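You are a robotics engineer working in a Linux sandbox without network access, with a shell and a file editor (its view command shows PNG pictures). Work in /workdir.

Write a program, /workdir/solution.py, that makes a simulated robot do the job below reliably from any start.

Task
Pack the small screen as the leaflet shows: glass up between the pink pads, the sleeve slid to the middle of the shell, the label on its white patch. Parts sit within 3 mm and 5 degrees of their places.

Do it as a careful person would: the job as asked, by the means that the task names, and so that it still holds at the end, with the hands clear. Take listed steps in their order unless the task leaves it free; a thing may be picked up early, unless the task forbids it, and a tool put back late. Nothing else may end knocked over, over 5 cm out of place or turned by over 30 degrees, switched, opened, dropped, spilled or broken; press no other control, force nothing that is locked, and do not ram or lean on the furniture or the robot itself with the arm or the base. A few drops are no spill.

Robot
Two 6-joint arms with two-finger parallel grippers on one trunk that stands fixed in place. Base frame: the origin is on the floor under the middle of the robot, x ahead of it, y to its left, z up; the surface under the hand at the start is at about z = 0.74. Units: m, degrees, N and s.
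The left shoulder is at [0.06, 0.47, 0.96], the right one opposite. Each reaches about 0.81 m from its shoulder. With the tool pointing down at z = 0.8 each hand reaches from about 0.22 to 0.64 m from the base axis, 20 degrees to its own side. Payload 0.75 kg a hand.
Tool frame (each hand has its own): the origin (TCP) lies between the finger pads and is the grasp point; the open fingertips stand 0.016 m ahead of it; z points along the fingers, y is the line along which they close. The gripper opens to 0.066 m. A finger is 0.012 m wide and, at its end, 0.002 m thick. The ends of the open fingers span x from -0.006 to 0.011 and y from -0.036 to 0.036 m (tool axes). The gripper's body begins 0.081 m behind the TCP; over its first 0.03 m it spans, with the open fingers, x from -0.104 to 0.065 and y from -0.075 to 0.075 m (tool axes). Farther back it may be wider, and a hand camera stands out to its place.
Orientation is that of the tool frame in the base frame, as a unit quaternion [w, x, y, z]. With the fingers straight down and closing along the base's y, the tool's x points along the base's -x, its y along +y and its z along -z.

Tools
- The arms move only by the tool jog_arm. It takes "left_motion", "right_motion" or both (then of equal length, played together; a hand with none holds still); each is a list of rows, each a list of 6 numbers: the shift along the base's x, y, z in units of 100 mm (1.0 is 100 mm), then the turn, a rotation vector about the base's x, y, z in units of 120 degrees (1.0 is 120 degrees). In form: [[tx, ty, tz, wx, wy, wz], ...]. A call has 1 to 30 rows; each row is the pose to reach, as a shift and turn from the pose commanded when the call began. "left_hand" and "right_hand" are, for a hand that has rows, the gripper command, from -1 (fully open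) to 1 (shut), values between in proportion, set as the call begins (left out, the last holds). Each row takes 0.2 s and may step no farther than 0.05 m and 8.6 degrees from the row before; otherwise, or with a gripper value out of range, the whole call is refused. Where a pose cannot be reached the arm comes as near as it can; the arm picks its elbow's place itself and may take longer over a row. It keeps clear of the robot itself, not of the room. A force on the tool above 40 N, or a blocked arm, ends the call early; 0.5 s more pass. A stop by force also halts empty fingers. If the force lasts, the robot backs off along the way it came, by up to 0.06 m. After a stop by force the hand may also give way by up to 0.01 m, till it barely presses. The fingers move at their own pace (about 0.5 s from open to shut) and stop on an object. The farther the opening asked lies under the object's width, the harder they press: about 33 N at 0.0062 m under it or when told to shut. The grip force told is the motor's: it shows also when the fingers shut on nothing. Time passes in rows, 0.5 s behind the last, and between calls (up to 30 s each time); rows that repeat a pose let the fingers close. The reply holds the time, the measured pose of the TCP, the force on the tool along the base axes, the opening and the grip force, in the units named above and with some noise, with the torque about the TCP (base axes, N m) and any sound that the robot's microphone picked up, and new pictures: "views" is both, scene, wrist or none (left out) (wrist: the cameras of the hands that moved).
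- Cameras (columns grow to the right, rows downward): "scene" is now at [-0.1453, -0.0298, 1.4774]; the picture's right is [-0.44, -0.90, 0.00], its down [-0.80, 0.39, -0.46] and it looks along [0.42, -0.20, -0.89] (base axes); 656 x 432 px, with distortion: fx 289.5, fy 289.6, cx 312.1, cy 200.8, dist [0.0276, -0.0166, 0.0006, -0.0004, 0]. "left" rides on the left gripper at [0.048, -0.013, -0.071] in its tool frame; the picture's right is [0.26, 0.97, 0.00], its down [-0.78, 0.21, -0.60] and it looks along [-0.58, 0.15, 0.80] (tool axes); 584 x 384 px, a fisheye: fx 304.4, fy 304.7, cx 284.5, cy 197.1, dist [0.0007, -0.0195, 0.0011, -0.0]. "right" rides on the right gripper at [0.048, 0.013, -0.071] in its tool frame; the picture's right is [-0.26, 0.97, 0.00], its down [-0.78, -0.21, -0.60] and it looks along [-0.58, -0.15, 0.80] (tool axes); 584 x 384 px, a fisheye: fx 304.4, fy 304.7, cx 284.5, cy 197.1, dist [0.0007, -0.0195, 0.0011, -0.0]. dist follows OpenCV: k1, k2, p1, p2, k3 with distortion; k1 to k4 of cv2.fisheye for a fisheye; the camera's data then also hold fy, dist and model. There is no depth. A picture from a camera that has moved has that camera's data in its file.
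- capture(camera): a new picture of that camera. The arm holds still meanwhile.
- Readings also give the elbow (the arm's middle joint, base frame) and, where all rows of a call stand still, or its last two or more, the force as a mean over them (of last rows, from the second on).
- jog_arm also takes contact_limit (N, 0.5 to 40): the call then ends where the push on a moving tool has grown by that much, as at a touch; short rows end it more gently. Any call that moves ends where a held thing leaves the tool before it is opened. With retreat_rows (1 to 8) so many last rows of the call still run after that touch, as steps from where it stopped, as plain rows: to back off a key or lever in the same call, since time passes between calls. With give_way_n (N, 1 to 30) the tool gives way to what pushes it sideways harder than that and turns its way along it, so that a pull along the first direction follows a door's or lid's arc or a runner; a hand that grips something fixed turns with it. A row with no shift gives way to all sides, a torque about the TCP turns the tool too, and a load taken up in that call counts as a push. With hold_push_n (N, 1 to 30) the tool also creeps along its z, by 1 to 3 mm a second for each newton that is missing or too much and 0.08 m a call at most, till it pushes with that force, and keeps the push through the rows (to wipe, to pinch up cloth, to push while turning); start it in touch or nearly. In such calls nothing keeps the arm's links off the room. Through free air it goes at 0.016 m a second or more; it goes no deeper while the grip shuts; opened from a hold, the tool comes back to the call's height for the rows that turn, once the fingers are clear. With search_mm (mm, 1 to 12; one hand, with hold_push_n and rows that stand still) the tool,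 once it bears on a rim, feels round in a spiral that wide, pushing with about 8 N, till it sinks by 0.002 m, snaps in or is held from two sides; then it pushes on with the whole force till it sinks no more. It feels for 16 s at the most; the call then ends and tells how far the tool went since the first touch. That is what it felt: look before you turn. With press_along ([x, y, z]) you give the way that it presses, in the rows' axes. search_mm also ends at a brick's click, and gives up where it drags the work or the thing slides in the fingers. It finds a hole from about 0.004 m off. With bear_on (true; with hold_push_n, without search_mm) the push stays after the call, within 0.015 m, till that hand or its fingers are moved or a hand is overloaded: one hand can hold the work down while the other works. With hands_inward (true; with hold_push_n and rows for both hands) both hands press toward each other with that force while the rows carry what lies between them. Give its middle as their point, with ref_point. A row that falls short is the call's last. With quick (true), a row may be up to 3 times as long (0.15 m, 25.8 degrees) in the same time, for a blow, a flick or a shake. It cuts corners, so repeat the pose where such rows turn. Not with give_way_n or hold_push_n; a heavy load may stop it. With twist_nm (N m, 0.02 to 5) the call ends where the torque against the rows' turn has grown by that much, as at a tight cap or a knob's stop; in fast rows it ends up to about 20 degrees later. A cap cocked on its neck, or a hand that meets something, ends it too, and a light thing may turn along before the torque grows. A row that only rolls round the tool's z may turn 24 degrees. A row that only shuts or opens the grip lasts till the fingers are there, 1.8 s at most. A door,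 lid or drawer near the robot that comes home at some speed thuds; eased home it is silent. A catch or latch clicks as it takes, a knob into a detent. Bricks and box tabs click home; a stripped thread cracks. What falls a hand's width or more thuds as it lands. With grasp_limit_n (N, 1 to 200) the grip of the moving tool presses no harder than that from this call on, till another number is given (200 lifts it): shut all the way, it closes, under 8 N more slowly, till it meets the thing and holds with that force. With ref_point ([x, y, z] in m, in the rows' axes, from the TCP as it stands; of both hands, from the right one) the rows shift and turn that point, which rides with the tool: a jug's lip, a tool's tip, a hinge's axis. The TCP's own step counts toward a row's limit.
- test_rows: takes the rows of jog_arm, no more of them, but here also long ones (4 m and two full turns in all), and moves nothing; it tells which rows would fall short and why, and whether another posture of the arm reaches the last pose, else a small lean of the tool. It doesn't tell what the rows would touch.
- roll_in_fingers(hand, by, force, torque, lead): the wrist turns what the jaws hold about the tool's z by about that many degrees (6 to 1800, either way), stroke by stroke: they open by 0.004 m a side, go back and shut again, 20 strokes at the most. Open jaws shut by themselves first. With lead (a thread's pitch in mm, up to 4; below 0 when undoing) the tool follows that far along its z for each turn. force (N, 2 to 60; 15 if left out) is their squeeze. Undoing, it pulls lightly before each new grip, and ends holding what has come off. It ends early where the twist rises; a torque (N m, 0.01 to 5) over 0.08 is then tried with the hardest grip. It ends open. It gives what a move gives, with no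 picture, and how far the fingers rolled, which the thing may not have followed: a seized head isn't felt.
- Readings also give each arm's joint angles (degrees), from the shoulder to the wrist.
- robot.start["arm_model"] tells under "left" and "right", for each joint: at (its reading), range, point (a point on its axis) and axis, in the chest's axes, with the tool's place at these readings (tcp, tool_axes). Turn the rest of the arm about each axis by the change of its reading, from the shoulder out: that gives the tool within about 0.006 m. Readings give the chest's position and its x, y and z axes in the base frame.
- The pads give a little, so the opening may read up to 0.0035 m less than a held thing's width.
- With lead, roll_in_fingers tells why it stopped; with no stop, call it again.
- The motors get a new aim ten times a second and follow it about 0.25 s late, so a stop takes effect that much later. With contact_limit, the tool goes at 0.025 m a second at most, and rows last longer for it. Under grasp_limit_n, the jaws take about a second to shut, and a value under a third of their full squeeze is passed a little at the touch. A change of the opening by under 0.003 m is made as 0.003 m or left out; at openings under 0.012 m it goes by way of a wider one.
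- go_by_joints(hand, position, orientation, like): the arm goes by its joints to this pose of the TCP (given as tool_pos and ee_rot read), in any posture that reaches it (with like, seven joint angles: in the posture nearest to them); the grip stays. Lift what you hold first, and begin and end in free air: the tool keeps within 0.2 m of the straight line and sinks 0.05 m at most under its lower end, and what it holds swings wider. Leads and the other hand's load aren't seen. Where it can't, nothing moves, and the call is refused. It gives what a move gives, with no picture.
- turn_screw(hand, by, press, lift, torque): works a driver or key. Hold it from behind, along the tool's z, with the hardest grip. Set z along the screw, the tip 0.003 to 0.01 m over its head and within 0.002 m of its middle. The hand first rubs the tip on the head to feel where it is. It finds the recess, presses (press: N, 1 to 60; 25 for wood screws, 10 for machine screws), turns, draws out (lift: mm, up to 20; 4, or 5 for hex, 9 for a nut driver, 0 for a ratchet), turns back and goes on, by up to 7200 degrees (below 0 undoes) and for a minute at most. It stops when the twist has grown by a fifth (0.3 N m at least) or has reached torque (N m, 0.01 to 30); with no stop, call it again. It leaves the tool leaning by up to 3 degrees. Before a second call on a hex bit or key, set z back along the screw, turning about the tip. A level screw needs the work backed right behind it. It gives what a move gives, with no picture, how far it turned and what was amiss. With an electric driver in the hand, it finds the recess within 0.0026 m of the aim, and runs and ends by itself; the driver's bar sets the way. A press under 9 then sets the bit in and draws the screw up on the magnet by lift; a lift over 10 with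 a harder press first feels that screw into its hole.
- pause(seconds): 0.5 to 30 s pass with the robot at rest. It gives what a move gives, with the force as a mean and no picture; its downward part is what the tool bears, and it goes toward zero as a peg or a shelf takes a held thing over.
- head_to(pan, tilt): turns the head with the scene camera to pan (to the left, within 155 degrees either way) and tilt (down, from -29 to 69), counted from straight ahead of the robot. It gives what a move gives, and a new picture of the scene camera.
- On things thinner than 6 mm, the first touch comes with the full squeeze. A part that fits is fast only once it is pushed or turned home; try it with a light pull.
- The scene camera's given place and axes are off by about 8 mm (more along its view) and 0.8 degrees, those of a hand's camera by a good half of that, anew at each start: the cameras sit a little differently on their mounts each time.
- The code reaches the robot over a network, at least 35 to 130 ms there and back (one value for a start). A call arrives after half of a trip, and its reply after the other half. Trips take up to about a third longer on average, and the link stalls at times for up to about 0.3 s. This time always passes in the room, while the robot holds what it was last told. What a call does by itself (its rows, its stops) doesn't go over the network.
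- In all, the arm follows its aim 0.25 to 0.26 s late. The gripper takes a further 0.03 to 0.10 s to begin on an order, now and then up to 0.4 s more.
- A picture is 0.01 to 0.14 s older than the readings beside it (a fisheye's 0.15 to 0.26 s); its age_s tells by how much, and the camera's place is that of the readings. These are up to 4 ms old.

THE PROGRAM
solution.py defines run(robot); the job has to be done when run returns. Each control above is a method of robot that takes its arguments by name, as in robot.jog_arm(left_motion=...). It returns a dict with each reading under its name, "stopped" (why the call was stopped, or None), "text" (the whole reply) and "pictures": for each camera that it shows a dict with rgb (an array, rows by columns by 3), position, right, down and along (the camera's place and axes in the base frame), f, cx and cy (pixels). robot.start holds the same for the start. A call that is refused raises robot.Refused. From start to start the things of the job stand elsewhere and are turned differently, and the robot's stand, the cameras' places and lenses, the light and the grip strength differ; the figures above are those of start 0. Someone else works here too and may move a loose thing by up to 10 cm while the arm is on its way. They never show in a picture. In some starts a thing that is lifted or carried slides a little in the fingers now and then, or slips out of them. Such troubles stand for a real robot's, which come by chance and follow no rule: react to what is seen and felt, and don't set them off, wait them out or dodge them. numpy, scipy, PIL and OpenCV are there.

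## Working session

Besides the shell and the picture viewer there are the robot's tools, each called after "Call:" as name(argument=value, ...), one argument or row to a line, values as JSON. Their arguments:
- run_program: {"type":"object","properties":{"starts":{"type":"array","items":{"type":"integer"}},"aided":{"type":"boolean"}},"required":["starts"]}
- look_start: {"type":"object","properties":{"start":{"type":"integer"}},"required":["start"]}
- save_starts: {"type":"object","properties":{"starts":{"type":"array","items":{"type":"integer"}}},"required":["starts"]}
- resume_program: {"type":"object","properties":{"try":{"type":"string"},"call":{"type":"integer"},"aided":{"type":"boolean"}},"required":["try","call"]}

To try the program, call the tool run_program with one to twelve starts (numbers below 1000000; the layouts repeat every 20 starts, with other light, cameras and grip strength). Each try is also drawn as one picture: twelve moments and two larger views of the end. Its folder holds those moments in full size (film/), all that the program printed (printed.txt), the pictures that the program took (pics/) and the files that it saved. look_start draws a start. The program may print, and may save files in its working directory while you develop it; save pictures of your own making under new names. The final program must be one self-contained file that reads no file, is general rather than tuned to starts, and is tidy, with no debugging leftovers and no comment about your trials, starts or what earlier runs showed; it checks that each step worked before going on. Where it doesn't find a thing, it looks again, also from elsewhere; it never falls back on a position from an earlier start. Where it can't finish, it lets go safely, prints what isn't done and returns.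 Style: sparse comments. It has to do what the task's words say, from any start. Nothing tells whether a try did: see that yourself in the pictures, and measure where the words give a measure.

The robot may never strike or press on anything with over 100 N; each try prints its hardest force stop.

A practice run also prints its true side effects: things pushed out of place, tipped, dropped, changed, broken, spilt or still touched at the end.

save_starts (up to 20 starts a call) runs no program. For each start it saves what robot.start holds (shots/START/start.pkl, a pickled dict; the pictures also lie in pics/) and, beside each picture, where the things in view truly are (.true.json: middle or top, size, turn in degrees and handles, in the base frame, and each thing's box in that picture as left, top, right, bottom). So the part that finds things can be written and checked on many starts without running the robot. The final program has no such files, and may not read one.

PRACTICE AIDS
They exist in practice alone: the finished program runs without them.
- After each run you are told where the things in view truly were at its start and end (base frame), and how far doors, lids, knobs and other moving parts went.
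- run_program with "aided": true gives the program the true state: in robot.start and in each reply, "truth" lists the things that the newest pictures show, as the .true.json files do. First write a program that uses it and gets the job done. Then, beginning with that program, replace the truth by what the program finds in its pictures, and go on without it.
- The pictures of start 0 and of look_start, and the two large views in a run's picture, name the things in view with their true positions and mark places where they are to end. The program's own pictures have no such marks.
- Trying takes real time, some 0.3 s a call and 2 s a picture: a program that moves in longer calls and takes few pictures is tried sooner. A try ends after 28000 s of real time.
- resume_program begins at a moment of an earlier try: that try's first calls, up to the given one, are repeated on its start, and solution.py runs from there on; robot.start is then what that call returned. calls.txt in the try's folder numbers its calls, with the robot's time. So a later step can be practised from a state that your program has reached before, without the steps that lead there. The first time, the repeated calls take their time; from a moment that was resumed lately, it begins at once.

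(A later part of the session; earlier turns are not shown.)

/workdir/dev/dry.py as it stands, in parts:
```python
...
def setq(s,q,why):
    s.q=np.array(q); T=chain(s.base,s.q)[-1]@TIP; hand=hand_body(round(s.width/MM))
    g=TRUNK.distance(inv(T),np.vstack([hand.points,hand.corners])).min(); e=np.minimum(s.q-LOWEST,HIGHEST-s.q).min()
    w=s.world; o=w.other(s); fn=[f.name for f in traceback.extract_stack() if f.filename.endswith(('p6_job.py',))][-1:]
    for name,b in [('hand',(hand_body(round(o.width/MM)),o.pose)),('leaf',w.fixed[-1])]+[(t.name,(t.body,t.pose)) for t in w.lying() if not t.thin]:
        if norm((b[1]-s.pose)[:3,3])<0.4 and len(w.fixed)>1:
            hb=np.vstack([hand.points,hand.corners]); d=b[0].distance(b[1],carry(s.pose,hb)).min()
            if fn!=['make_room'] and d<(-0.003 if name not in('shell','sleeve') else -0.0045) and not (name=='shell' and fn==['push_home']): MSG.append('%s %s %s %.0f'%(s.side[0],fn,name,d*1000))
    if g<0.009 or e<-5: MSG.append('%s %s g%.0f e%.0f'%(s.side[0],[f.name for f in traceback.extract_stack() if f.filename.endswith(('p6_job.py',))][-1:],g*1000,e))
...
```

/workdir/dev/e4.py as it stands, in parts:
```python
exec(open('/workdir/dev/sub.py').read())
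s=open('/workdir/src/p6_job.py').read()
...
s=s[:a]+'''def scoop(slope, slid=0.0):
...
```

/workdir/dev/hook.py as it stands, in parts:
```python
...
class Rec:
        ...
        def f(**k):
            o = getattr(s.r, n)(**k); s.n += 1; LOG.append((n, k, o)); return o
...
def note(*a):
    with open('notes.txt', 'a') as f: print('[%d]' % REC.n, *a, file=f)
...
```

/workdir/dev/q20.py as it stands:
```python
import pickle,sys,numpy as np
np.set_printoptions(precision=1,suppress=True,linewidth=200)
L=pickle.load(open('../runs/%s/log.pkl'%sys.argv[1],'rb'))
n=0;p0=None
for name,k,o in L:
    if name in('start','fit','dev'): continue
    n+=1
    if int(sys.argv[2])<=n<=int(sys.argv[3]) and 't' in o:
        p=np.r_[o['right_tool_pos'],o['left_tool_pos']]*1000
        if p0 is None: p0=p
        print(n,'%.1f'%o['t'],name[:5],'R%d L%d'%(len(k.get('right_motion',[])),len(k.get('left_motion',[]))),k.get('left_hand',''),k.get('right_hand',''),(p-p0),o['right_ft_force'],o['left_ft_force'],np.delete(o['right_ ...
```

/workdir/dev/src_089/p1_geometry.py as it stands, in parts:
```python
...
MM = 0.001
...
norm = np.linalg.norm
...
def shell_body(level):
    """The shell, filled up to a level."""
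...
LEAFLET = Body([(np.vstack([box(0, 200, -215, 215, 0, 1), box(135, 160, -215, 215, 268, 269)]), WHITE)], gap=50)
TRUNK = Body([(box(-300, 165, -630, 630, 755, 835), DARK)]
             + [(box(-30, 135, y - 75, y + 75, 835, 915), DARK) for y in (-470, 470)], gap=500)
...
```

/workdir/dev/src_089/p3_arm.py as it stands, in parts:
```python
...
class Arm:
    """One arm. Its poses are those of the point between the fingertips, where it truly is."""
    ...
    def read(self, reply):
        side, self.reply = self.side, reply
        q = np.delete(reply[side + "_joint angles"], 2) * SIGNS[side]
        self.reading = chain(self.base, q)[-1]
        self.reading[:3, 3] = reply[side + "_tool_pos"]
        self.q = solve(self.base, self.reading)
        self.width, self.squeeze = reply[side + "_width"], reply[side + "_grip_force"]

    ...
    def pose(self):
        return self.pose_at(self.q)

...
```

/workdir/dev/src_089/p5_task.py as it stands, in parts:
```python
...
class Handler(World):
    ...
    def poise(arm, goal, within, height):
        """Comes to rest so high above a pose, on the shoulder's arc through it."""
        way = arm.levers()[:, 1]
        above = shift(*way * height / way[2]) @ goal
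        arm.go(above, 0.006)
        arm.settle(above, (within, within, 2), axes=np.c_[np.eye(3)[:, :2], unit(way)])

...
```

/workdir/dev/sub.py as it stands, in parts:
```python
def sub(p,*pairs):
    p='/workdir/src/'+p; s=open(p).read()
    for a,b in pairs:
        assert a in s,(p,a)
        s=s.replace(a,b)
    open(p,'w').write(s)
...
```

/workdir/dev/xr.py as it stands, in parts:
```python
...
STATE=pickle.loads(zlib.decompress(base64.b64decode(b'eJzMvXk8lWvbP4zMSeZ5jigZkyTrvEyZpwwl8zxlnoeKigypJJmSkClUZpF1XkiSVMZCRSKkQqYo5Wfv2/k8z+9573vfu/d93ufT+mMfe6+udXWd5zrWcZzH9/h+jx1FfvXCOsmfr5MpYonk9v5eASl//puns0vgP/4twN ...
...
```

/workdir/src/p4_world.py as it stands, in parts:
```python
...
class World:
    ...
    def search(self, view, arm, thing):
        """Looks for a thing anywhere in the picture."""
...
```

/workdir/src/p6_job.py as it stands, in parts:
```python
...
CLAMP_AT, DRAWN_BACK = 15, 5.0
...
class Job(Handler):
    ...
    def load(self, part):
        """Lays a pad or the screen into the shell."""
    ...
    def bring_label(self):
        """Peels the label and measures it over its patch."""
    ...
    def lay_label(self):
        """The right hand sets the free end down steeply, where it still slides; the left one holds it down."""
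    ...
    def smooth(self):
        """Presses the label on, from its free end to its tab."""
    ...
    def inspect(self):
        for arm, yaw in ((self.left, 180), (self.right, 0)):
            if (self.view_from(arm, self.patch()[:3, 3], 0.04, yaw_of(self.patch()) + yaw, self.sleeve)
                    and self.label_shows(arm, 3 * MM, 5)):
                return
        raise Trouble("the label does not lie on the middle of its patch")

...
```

View /workdir/v/a.png

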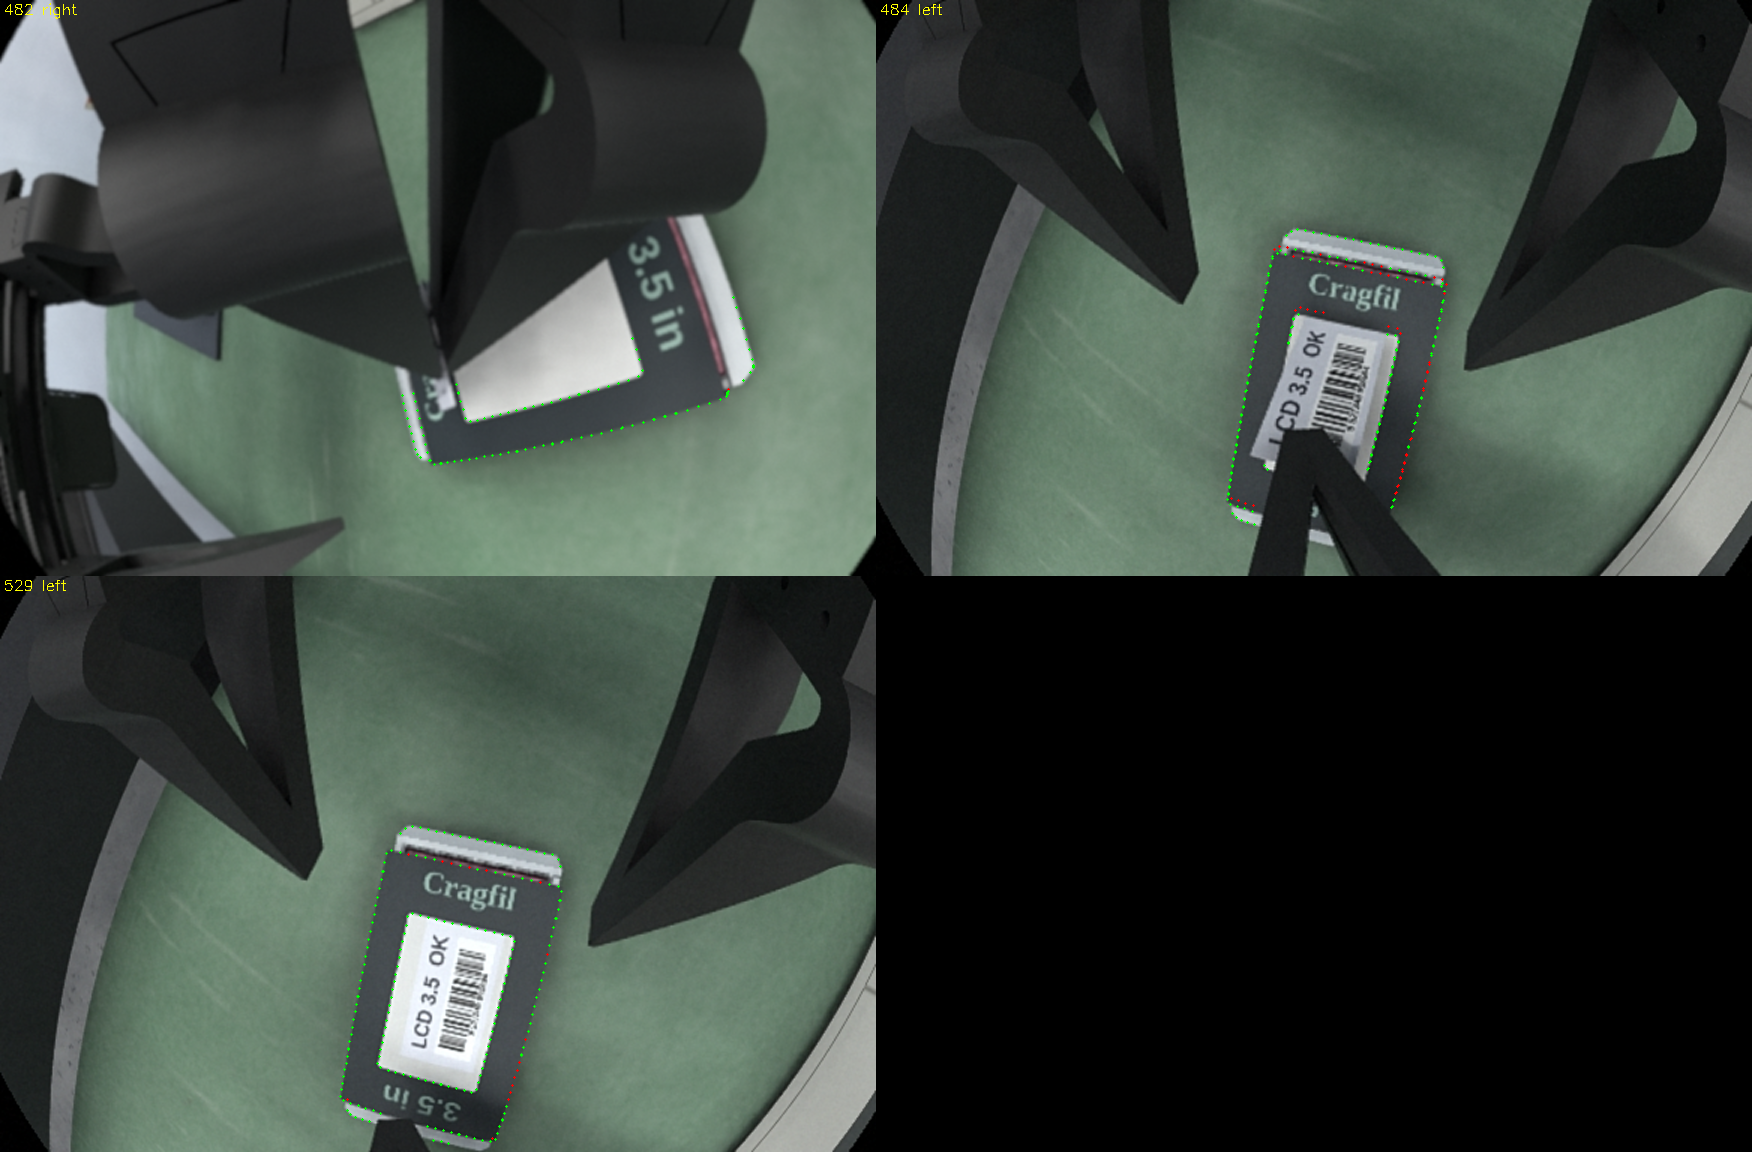

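```bash
cd /workdir/runs; for r in $(ls | cut -c1-3 | uniq); do f=$(ls -d ${r}_* | head -1)/solution.py; [ -f $f ] && echo "$r $(grep -hE 'CLAMP_AT, DRAWN_BACK =|laid, clamp =|clamp = |poise\(left' $f | sed -E 's/ +/ /g' | tr '\n' ';' | cut -c1-170) $(cat ${r}_*/printed.txt | grep -E '^label' | awk '{print $2,$3}' | tr -d '(' | uniq | head -8 | tr '\n' ',')"; done | grep -E "clamp|CLAMP" | awk '{k=$0; sub(/^[0-9]+ /,"",k); sub(/;[^;]*$/,"",k); r=$0; sub(/.*;/,"",r); if (k!=p) printf "\n%s %s:", $1, k; printf " [%s]%s", $1, r; p=k}' | cut -c1-700; cd ../dev; python q20.py 089_start107 490 511 | cut -c1-120
```

```text
056 CLAMP_AT, DRAWN_BACK = 15, 2.6 * MM; goal, clamp = self.bed @ laying(slope, steep(slope)) @ inv(right.grip), self.patch() @ dab(CLAMP_AT, *lean): [056] self.poise(left, clamp,  -1.0 1.0,-1.5 0.2,-1.0 0.0,-2.0 0.0, [057] self.poise(left, clamp,  -1.0 1.3,
058 CLAMP_AT, DRAWN_BACK = 15, 3.3 * MM; goal, clamp = self.bed @ laying(slope, steep(slope)) @ inv(right.grip), self.patch() @ dab(CLAMP_AT, *lean): [058] self.poise(left, clamp,   [059] self.poise(left, clamp,   [060] self.poise(left, clamp,   [061] self.poise(left, clamp,   [062] self.poise(left, clamp,   [063] self.poise(left, clamp,   [064] self.poise(left, clamp,   [065] self.poise(left, clamp,   [066] self.poise(left, clamp,   [067] self.poise(left, clamp,   [068] self.poise(left, clamp,  -2.0 -0.7, [069] self.poise(left, clamp,   [070] self.poise(left, clamp,  
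071 CLAMP_AT, DRAWN_BACK = 15, 4.8 * MM; goal, clamp = self.bed @ laying(slope, steep(slope)) @ inv(right.grip), self.patch() @ dab(CLAMP_AT, *lean): [071] self.poise(left, clamp,   [072] self.poise(left, clamp,   [073] self.poise(left, clamp,  -4.0 0.5,-3.5 0.5,-4.0 0.5,-3.5 0.5,-0.5 -0.0,-0.5 1.0,0.0 1.0,-0.5 -0.0, [074] self.poise(left, clamp,  0.0 0.5, [075] self.poise(left, clamp,  0.0 1.0,
076 CLAMP_AT, DRAWN_BACK = 16, 5.8; laid, clamp = self.bed @ laying(self.slope, steep(self.slope)), self.patch() @ dab(CLAMP_AT, *lean); self.poise(left, clamp, 1, 8 * MM): [076] -1.5 -1.5,-1.5 -1.7, [077] 1.5 0.4,1.5 0.5,0.5 0.5,1.5 0.0,1.5 0.1,1.0 -0.5,1.5 -0.5,1.5 -1.0,
078 CLAMP_AT, DRAWN_BACK = 15, 5.0; laid, clamp = self.bed @ laying(self.slope, steep(self.slope)), self.patch() @ dab(CLAMP_AT, *lean); self.poise(left, clamp, 1, 8 * MM): [078]  [079]  [080]  [081] -1.0 0.8, [082]  [083]  [084] 2.0 0.4, [085] 0.5 1.0,1.0 1.0,-0.0 -0.3,0.5 -0.4,2.0 -0.5,-0.5 0.5,-0.0 -0.2,-0.0 -0.5, [086] 2.5 -1.0,-1.0 -0.2,1.0 -0.0,1.0 0.0, [087] 0.5 1.0,0.5 1.1, [088]  [089] -1.5 -2.0,-1.0 -2.0,-0.0 -0.5,0.5 -0.5,0.0 -1.2,3.5 -2.1,0.0 1.0,-0.0 1.0,
490 826.2 jog_a R2 L0   [0. 0. 0. 0. 0. 0.] [1.3, 0.6, 0.1] [1.4, -1.0, -1.2] [ 37.1  48.7  81.2  49.2  72.3 -16.2]
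491 829.6 jog_a R0 L14   [ -0.1  -0.1  -0.2  11.5 -24.9 -36.9] [0.8, -0.9, -0.7] [-2.8, 5.1, 2.6] [ 37.1  48.6  81.2  49
492 830.6 jog_a R0 L2   [ -0.1  -0.3  -0.3  11.4 -25.1 -36.9] [1.0, 0.7, 0.4] [-2.0, 4.4, 1.6] [ 37.1  48.6  81.3  49.2 
493 831.6 jog_a R0 L2   [ -0.1  -0.4  -0.4  11.2 -25.9 -36.8] [1.1, -0.1, 0.5] [-2.8, 2.5, 2.9] [ 37.1  48.6  81.3  49.1
494 832.6 jog_a R0 L2   [  0.   -0.4  -0.5  11.7 -25.6 -36.7] [1.0, -0.6, -0.5] [-1.7, 4.3, 1.7] [ 37.1  48.6  81.3  49.
495 833.6 jog_a R0 L2   [  0.   -0.3  -0.5  11.8 -25.4 -36.8] [0.8, -0.2, 0.3] [-2.3, 3.4, 1.3] [ 37.1  48.6  81.3  49.2
496 834.6 jog_a R0 L2   [  0.   -0.4  -0.5  11.6 -25.7 -36.8] [1.0, -1.5, -0.4] [-2.2, 4.5, 1.9] [ 37.1  48.6  81.3  49.
497 835.6 jog_a R0 L2   [  0.   -0.4  -0.5  11.6 -25.7 -36.8] [1.1, 0.2, -0.6] [-2.2, 3.4, 1.4] [ 37.1  48.6  81.3  49.2
498 836.6 jog_a R0 L2   [  0.2  -0.7  -0.4  11.3 -26.6 -36.2] [1.6, 0.5, -0.8] [-1.9, 2.3, 2.5] [ 37.1  48.6  81.3  49.1
499 837.6 jog_a R0 L2   [  0.2  -0.7  -0.5  11.4 -26.6 -36.3] [1.0, -0.5, -1.2] [-1.2, 3.1, 1.6] [ 37.1  48.6  81.3  49.
500 838.6 jog_a R0 L2   [  0.2  -0.8  -0.6  10.6 -25.4 -38.1] [-0.4, 0.9, -1.6] [0.7, -0.3, 2.4] [ 37.1  48.7  81.3  49.
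501 839.6 jog_a R0 L2   [  0.3  -0.9  -0.7  10.5 -24.6 -39.4] [0.9, -0.7, -2.0] [-0.2, 0.0, 3.7] [ 37.1  48.7  81.3  49.
502 840.6 jog_a R0 L2   [ -0.2  -0.8  -0.4  11.5 -22.3 -40.8] [-1.2, -1.1, -0.5] [-1.7, 0.7, 2.1] [ 37.1  48.7  81.3  49
503 841.6 jog_a R0 L2   [ -0.7  -0.7  -0.3  11.3 -21.6 -41.5] [-1.7, -1.5, 0.3] [-0.9, 0.3, 2.1] [ 37.1  48.7  81.3  49.
504 842.6 jog_a R0 L2   [ -0.7  -0.7  -0.2  11.4 -21.7 -41.5] [-1.5, -1.5, -0.3] [0.1, 1.3, 1.9] [ 37.1  48.7  81.3  49.
505 843.6 jog_a R0 L2   [ -0.6  -1.4  -0.2  12.  -22.6 -41.2] [-1.2, -3.5, 0.4] [-1.3, 2.2, 0.9] [ 37.   48.7  81.3  49.
506 844.6 jog_a R0 L2   [ -0.5  -1.5  -0.2  12.  -23.  -40.8] [-1.4, -2.0, 0.8] [1.1, -1.6, -3.1] [ 37.   48.7  81.3  49
507 845.6 jog_a R0 L2   [ -0.4  -1.3   0.    7.2 -23.  -42.3] [-2.5, -1.5, 0.5] [3.0, -3.4, -2.1] [ 37.   48.7  81.2  49
508 846.6 jog_a R0 L2   [ -0.4  -1.2   0.1   7.7 -22.9 -41.8] [-1.4, -0.6, 0.5] [0.2, -2.2, -2.5] [ 37.   48.7  81.2  49
509 847.6 jog_a R0 L2   [ -0.4  -1.1   0.1   9.2 -22.6 -40.9] [-0.9, -1.6, -0.4] [-0.2, -0.2, -2.7] [ 37.   48.7  81.2  
510 848.6 jog_a R0 L2   [ -0.1  -1.1   0.1  11.5 -23.6 -39.9] [0.0, -1.4, -0.4] [-1.2, 2.6, 1.2] [ 37.   48.7  81.2  49.
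511 849.6 jog_a R0 L2   [ -0.1  -1.1   0.1  10.2 -22.5 -41.1] [-1.4, -0.7, 0.2] [3.3, -3.4, -2.3] [ 37.   48.7  81.2  49
```

```bash
cd /workdir; python - <<'E'
exec(open('/workdir/dev/sub.py').read())
sub('p6_job.py',("self.poise(left, clamp, 1, 8 * MM)","self.poise(left, clamp, 1, POISED * MM)"),("CLAMP_AT, DRAWN_BACK = 15, 5.0","CLAMP_AT, DRAWN_BACK, POISED = 15, 5.0, 8"))
E
cd dev; cat > mk22.py <<'E'
# mk22.py "params" : builds a solution that resumes any of the listed runs at its look before see_label
import sys,pickle,base64,zlib,glob,re,subprocess
import numpy as np
RUNS=sys.argv[2:] ; ST={}
for r in RUNS:
    d='/workdir/runs/'+r; N=open(d+'/notes.txt').read(); S=pickle.load(open(d+'/snaps.pkl','rb'))
    call=int(re.findall(r'\[(\d+)\] label q',N)[0]); call=max(c for c in S if c<call); ST[r]=(call,S[call]); print(r,call,end='; ')
open('/workdir/dev/xr.py','w').write('''

import base64,zlib,pickle
ST=pickle.loads(zlib.decompress(base64.b64decode(%r)))
%s
def run(robot):
    global DRAWN_BACK
    def gap(v):
        a=pickle.loads(v[1])['arms']
        return sum(norm(a[s]['reading'][:3,3]-robot.start[s+'_tool_pos']) for s in a) if 'right_tool_pos' in robot.start else 0
    def init(s,robot,side): s.trunk_gap=0.011; vars(s).update(STATE['arms'][side]); s.robot=robot
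    if 'right_tool_pos' not in robot.start: robot.start=dict(robot.start,**robot.pause(seconds=0.5))
    name=min(ST,key=lambda k:gap(ST[k])); STATE=pickle.loads(ST[name][1])
    Arm.__init__=init; w=Job(robot); T=list(w.things.values())
    for t,d in zip(T,STATE['things']): vars(t).update(d)
    vars(w).update(STATE['rest']); w.last_view=None; w.parts=[T[i] for i in STATE['parts']]
    w.fixed=list(zip((TRUNK,LEAFLET),STATE['fixed'])); w.shell.body=shell_body(w.level)
    for a in w.arms:
        if a.held: a.held=[t for t in T if t.name==a.held][0]
    note('PARAMS',name,%r)
    robot.pause(seconds=0.5+SEED*0.37)
    w.bring_label(); w.lay_label()
    if FULL: w.smooth(); w.inspect()
'''%(base64.b64encode(zlib.compress(pickle.dumps(ST))),'FULL=SEED=0;'+sys.argv[1],sys.argv[1]))
print(subprocess.run('./build.sh dev/xr.py dev/hook.py',shell=True,cwd='/workdir',capture_output=True,text=True).stdout)
E
cat > q24.py <<'E'
import glob,re,sys,numpy as np,collections
G=collections.defaultdict(list)
for d in sorted(glob.glob('../runs/*/notes.txt')):
    r=d.split('/')[2]
    if r<sys.argv[1]: continue
    N=open(d).read(); P=open(d.replace('notes','printed')).read()
    if 'PARAMS' not in N: continue
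    par=re.search(r'PARAMS \S+ (.*)',N)[1]; lab=re.findall(r'label \((\S+) (\S+)',P)
    if not lab or 'tacked' not in N: print(r,par,'NO RESULT',P[-100:]); continue
    pre,post=N.rsplit('tacked',1); f=lambda s:[float(x) for x in s.replace('|','').split()]
    m=re.search(r'l sleeve .*inn \((.*?)\) \((.*?)\)',post); inn,pose=f(m[1]),f(m[2])
    sg=-1 if np.cos(np.radians(pose[5]))*0.3-np.sin(np.radians(pose[5]))>0 else 1
    po=f(re.findall(r'poised \((.*?)\)',pre)[-1]); ta=f(re.match(r' \((.*?)\)',post)[1])
    sl=re.findall(r'lay (\d+) ',N)[-1]; st=re.findall(r'settle l (\d+)',pre)[-1]; sk=re.findall(r'sink l (\d+) off (\S+)',pre)[-1]
    dab=re.findall(r'dab \[(.*?)\]',N)[-2].split()
    G[re.sub(r';?SEED=\d+','',par)].append([float(x) for x in lab[-1]])
    if r>=sys.argv[2]: print(r[:3],r[9:],'sl',sl,'res %4s %4s'%lab[-1],'pack %4.1f %4.1f'%(sg*inn[0],sg*inn[1]),'po',*po[:3],'ta',*ta[:3],'settle',st,'sink',*sk,'dab',*dab)
for k,v in G.items(): print(k,len(v),'mean',np.mean(v,0).round(2),'sd',np.std(v,0,ddof=1).round(2) if len(v)>1 else '')
E
echo "089_start107 086_start120 089_start103 089_start102 086_start124 085_start94" > R22; python mk22.py "CLAMP_AT,DRAWN_BACK,POISED=21,2.2,9" $(cat R22)
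```

```text
089_start107 467; 086_start120 396; 089_start103 453; 089_start102 402; 086_start124 383; 085_start94 403; 2131 solution.py
```

Call:
resume_program(
  try="089_start107",
  call=467,
)

```text
start 107: the program ran to its end; ended at 882 s after 57 calls; force stops 0; side effects: none; picture: runs/090_start107/film.png
truly, at the start (base frame, m): moulded screen shell middle [0.358, 0.054, 0.747], turned 158.0 degrees; foam pad middle [0.374, 0.223, 0.756], turned -4.0 degrees; small phone screen middle [0.381, 0.318, 0.756], turned -4.0 degrees; foam pad middle [0.388, 0.413, 0.756], turned -4.0 degrees; card sleeve middle [0.335, -0.091, 0.749], turned 146.0 degrees; sleeve label middle [0.463, -0.233, 0.785], turned 38.0 degrees; ribbed pad rest middle [0.381, 0.318, 0.747], turned -94.0 degrees; sleeve leaflet middle [0.593, 0.111, 0.873], turned -95.0 degrees; label block middle [0.484, -0.216, 0.762], turned -52.0 degrees
truly, at the end (base frame, m): moulded screen shell middle [0.334, -0.066, 0.748], turned -71.0 degrees; foam pad middle [0.335, -0.066, 0.752], turned 109.0 degrees; card sleeve middle [0.334, -0.066, 0.749], turned -71.0 degrees; sleeve label middle [0.333, -0.065, 0.757], turned 107.0 degrees; label block middle [0.484, -0.216, 0.762], turned -52.0 degrees; sleeve leaflet middle [0.593, 0.111, 0.873], turned -95.0 degrees; ribbed pad rest middle [0.381, 0.318, 0.747], turned -94.0 degrees
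label (1.0 0.6 -0.0 | 0.0 0.0 -1.0)
```

Call:
resume_program(
  try="086_start120",
  call=396,
)

```text
start 120: the program ran to its end; ended at 672 s after 59 calls; force stops 0; side effects: none; picture: runs/091_start120/film.png
truly, at the start (base frame, m): moulded screen shell middle [0.388, -0.142, 0.747], turned -178.0 degrees; foam pad middle [0.439, 0.03, 0.756], turned 17.0 degrees; small phone screen middle [0.41, 0.121, 0.756], turned 17.0 degrees; foam pad middle [0.382, 0.212, 0.756], turned 17.0 degrees; card sleeve middle [0.432, -0.275, 0.749], turned -21.0 degrees; sleeve label middle [0.295, -0.397, 0.785], turned 20.0 degrees; label block middle [0.32, -0.388, 0.762], turned -70.0 degrees; ribbed pad rest middle [0.41, 0.121, 0.747], turned -73.0 degrees; sleeve leaflet middle [0.68, -0.004, 0.873], turned -80.0 degrees
truly, at the end (base frame, m): moulded screen shell middle [0.357, -0.089, 0.748], turned 116.0 degrees; foam pad middle [0.357, -0.088, 0.752], turned -64.0 degrees; card sleeve middle [0.356, -0.088, 0.749], turned 116.0 degrees; sleeve label middle [0.357, -0.088, 0.757], turned 115.0 degrees; ribbed pad rest middle [0.41, 0.121, 0.747], turned -73.0 degrees; label block middle [0.36, -0.373, 0.762], turned -70.0 degrees; sleeve leaflet middle [0.68, -0.004, 0.873], turned -80.0 degrees
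label (0.0 -0.5 0.0 | -0.0 0.0 -0.0)
```

Call:
resume_program(
  try="089_start103",
  call=453,
)

```text
start 103: the program ran to its end; ended at 765 s after 47 calls; force stops 0; side effects: none; picture: runs/092_start103/film.png
truly, at the start (base frame, m): moulded screen shell middle [0.489, 0.019, 0.747], turned -139.0 degrees; foam pad middle [0.376, 0.192, 0.756], turned -3.0 degrees; small phone screen middle [0.38, 0.287, 0.756], turned -3.0 degrees; foam pad middle [0.385, 0.382, 0.756], turned -3.0 degrees; card sleeve middle [0.377, -0.137, 0.749], turned 142.0 degrees; sleeve label middle [0.567, -0.329, 0.785], turned 8.0 degrees; ribbed pad rest middle [0.38, 0.287, 0.747], turned -93.0 degrees; sleeve leaflet middle [0.742, 0.087, 0.873], turned -70.0 degrees; label block middle [0.594, -0.326, 0.762], turned -82.0 degrees
truly, at the end (base frame, m): moulded screen shell middle [0.38, -0.092, 0.748], turned -60.0 degrees; small phone screen middle [0.38, -0.091, 0.749], turned 120.0 degrees; foam pad middle [0.379, -0.091, 0.752], turned -60.0 degrees; card sleeve middle [0.379, -0.09, 0.749], turned -60.0 degrees; sleeve label middle [0.38, -0.091, 0.757], turned 120.0 degrees; label block middle [0.593, -0.326, 0.762], turned -82.0 degrees; ribbed pad rest middle [0.38, 0.287, 0.747], turned -93.0 degrees; sleeve leaflet middle [0.742, 0.087, 0.873], turned -70.0 degrees
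label (-1.0 -1.0 -0.0 | 0.0 0.0 -0.0)
```

```bash
cd /workdir/dev; python q24.py 090 090
```

```text
090 107 sl 45 res  1.0  0.6 pack -0.9 -0.1 po -0.1 0.3 -0.8 ta -0.1 0.2 -0.7 settle 9 sink 3 -0.2 dab 0.04 -0.97 2.57
091 120 sl 40 res  0.0 -0.5 pack -1.9  0.0 po -0.7 0.2 0.3 ta -0.9 -0.2 0.4 settle 8 sink 3 -0.1 dab -1.97 -2.41 2.21
092 103 sl 40 res -1.0 -1.0 pack -1.9 -0.3 po -0.5 -0.9 0.3 ta -0.6 -1.3 0.5 settle 2 sink 3 0.5 dab -4.87 -0.03 2.5
CLAMP_AT,DRAWN_BACK,POISED=21,2.2,9 3 mean [ 0.  -0.3] sd [1.   0.82]
```

```bash
cd /workdir; ls; cat dev/mk22.py; cat dev/R22; cat dev/q24.py; wc -l src/*
```

```text
__pycache__
build.sh
dev
final.sh
pics
runs
shots
solution.py
src
start0
tab.py
v
# mk22.py "params" : builds a solution that resumes any of the listed runs at its look before see_label
import sys,pickle,base64,zlib,glob,re,subprocess
import numpy as np
RUNS=sys.argv[2:] ; ST={}
for r in RUNS:
    d='/workdir/runs/'+r; N=open(d+'/notes.txt').read(); S=pickle.load(open(d+'/snaps.pkl','rb'))
    call=int(re.findall(r'\[(\d+)\] label q',N)[0]); call=max(c for c in S if c<call); ST[r]=(call,S[call]); print(r,call,end='; ')
open('/workdir/dev/xr.py','w').write('''

import base64,zlib,pickle
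ST=pickle.loads(zlib.decompress(base64.b64decode(%r)))
%s
def run(robot):
    global DRAWN_BACK
    def gap(v):
        a=pickle.loads(v[1])['arms']
        return sum(norm(a[s]['reading'][:3,3]-robot.start[s+'_tool_pos']) for s in a) if 'right_tool_pos' in robot.start else 0
    def init(s,robot,side): s.trunk_gap=0.011; vars(s).update(STATE['arms'][side]); s.robot=robot
    if 'right_tool_pos' not in robot.start: robot.start=dict(robot.start,**robot.pause(seconds=0.5))
    name=min(ST,key=lambda k:gap(ST[k])); STATE=pickle.loads(ST[name][1])
    Arm.__init__=init; w=Job(robot); T=list(w.things.values())
    for t,d in zip(T,STATE['things']): vars(t).update(d)
    vars(w).update(STATE['rest']); w.last_view=None; w.parts=[T[i] for i in STATE['parts']]
    w.fixed=list(zip((TRUNK,LEAFLET),STATE['fixed'])); w.shell.body=shell_body(w.level)
    for a in w.arms:
        if a.held: a.held=[t for t in T if t.name==a.held][0]
    note('PARAMS',name,%r)
    robot.pause(seconds=0.5+SEED*0.37)
    w.bring_label(); w.lay_label()
    if FULL: w.smooth(); w.inspect()
'''%(base64.b64encode(zlib.compress(pickle.dumps(ST))),'FULL=SEED=0;'+sys.argv[1],sys.argv[1]))
print(subprocess.run('./build.sh dev/xr.py dev/hook.py',shell=True,cwd='/workdir',capture_output=True,text=True).stdout)
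089_start107 086_start120 089_start103 089_start102 086_start124 085_start94
import glob,re,sys,numpy as np,collections
G=collections.defaultdict(list)
for d in sorted(glob.glob('../runs/*/notes.txt')):
    r=d.split('/')[2]
    if r<sys.argv[1]: continue
    N=open(d).read(); P=open(d.replace('notes','printed')).read()
    if 'PARAMS' not in N: continue
    par=re.search(r'PARAMS \S+ (.*)',N)[1]; lab=re.findall(r'label \((\S+) (\S+)',P)
    if not lab or 'tacked' not in N: print(r,par,'NO RESULT',P[-100:]); continue
    pre,post=N.rsplit('tacked',1); f=lambda s:[float(x) for x in s.replace('|','').split()]
    m=re.search(r'l sleeve .*inn \((.*?)\) \((.*?)\)',post); inn,pose=f(m[1]),f(m[2])
    sg=-1 if np.cos(np.radians(pose[5]))*0.3-np.sin(np.radians(pose[5]))>0 else 1
    po=f(re.findall(r'poised \((.*?)\)',pre)[-1]); ta=f(re.match(r' \((.*?)\)',post)[1])
    sl=re.findall(r'lay (\d+) ',N)[-1]; st=re.findall(r'settle l (\d+)',pre)[-1]; sk=re.findall(r'sink l (\d+) off (\S+)',pre)[-1]
    dab=re.findall(r'dab \[(.*?)\]',N)[-2].split()
    G[re.sub(r';?SEED=\d+','',par)].append([float(x) for x in lab[-1]])
    if r>=sys.argv[2]: print(r[:3],r[9:],'sl',sl,'res %4s %4s'%lab[-1],'pack %4.1f %4.1f'%(sg*inn[0],sg*inn[1]),'po',*po[:3],'ta',*ta[:3],'settle',st,'sink',*sk,'dab',*dab)
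for k,v in G.items(): print(k,len(v),'mean',np.mean(v,0).round(2),'sd',np.std(v,0,ddof=1).round(2) if len(v)>1 else '')
   198 src/p1_geometry.py
   295 src/p2_vision.py
   239 src/p3_arm.py
   373 src/p4_world.py
   136 src/p5_task.py
   781 src/p6_job.py
  2022 total
```

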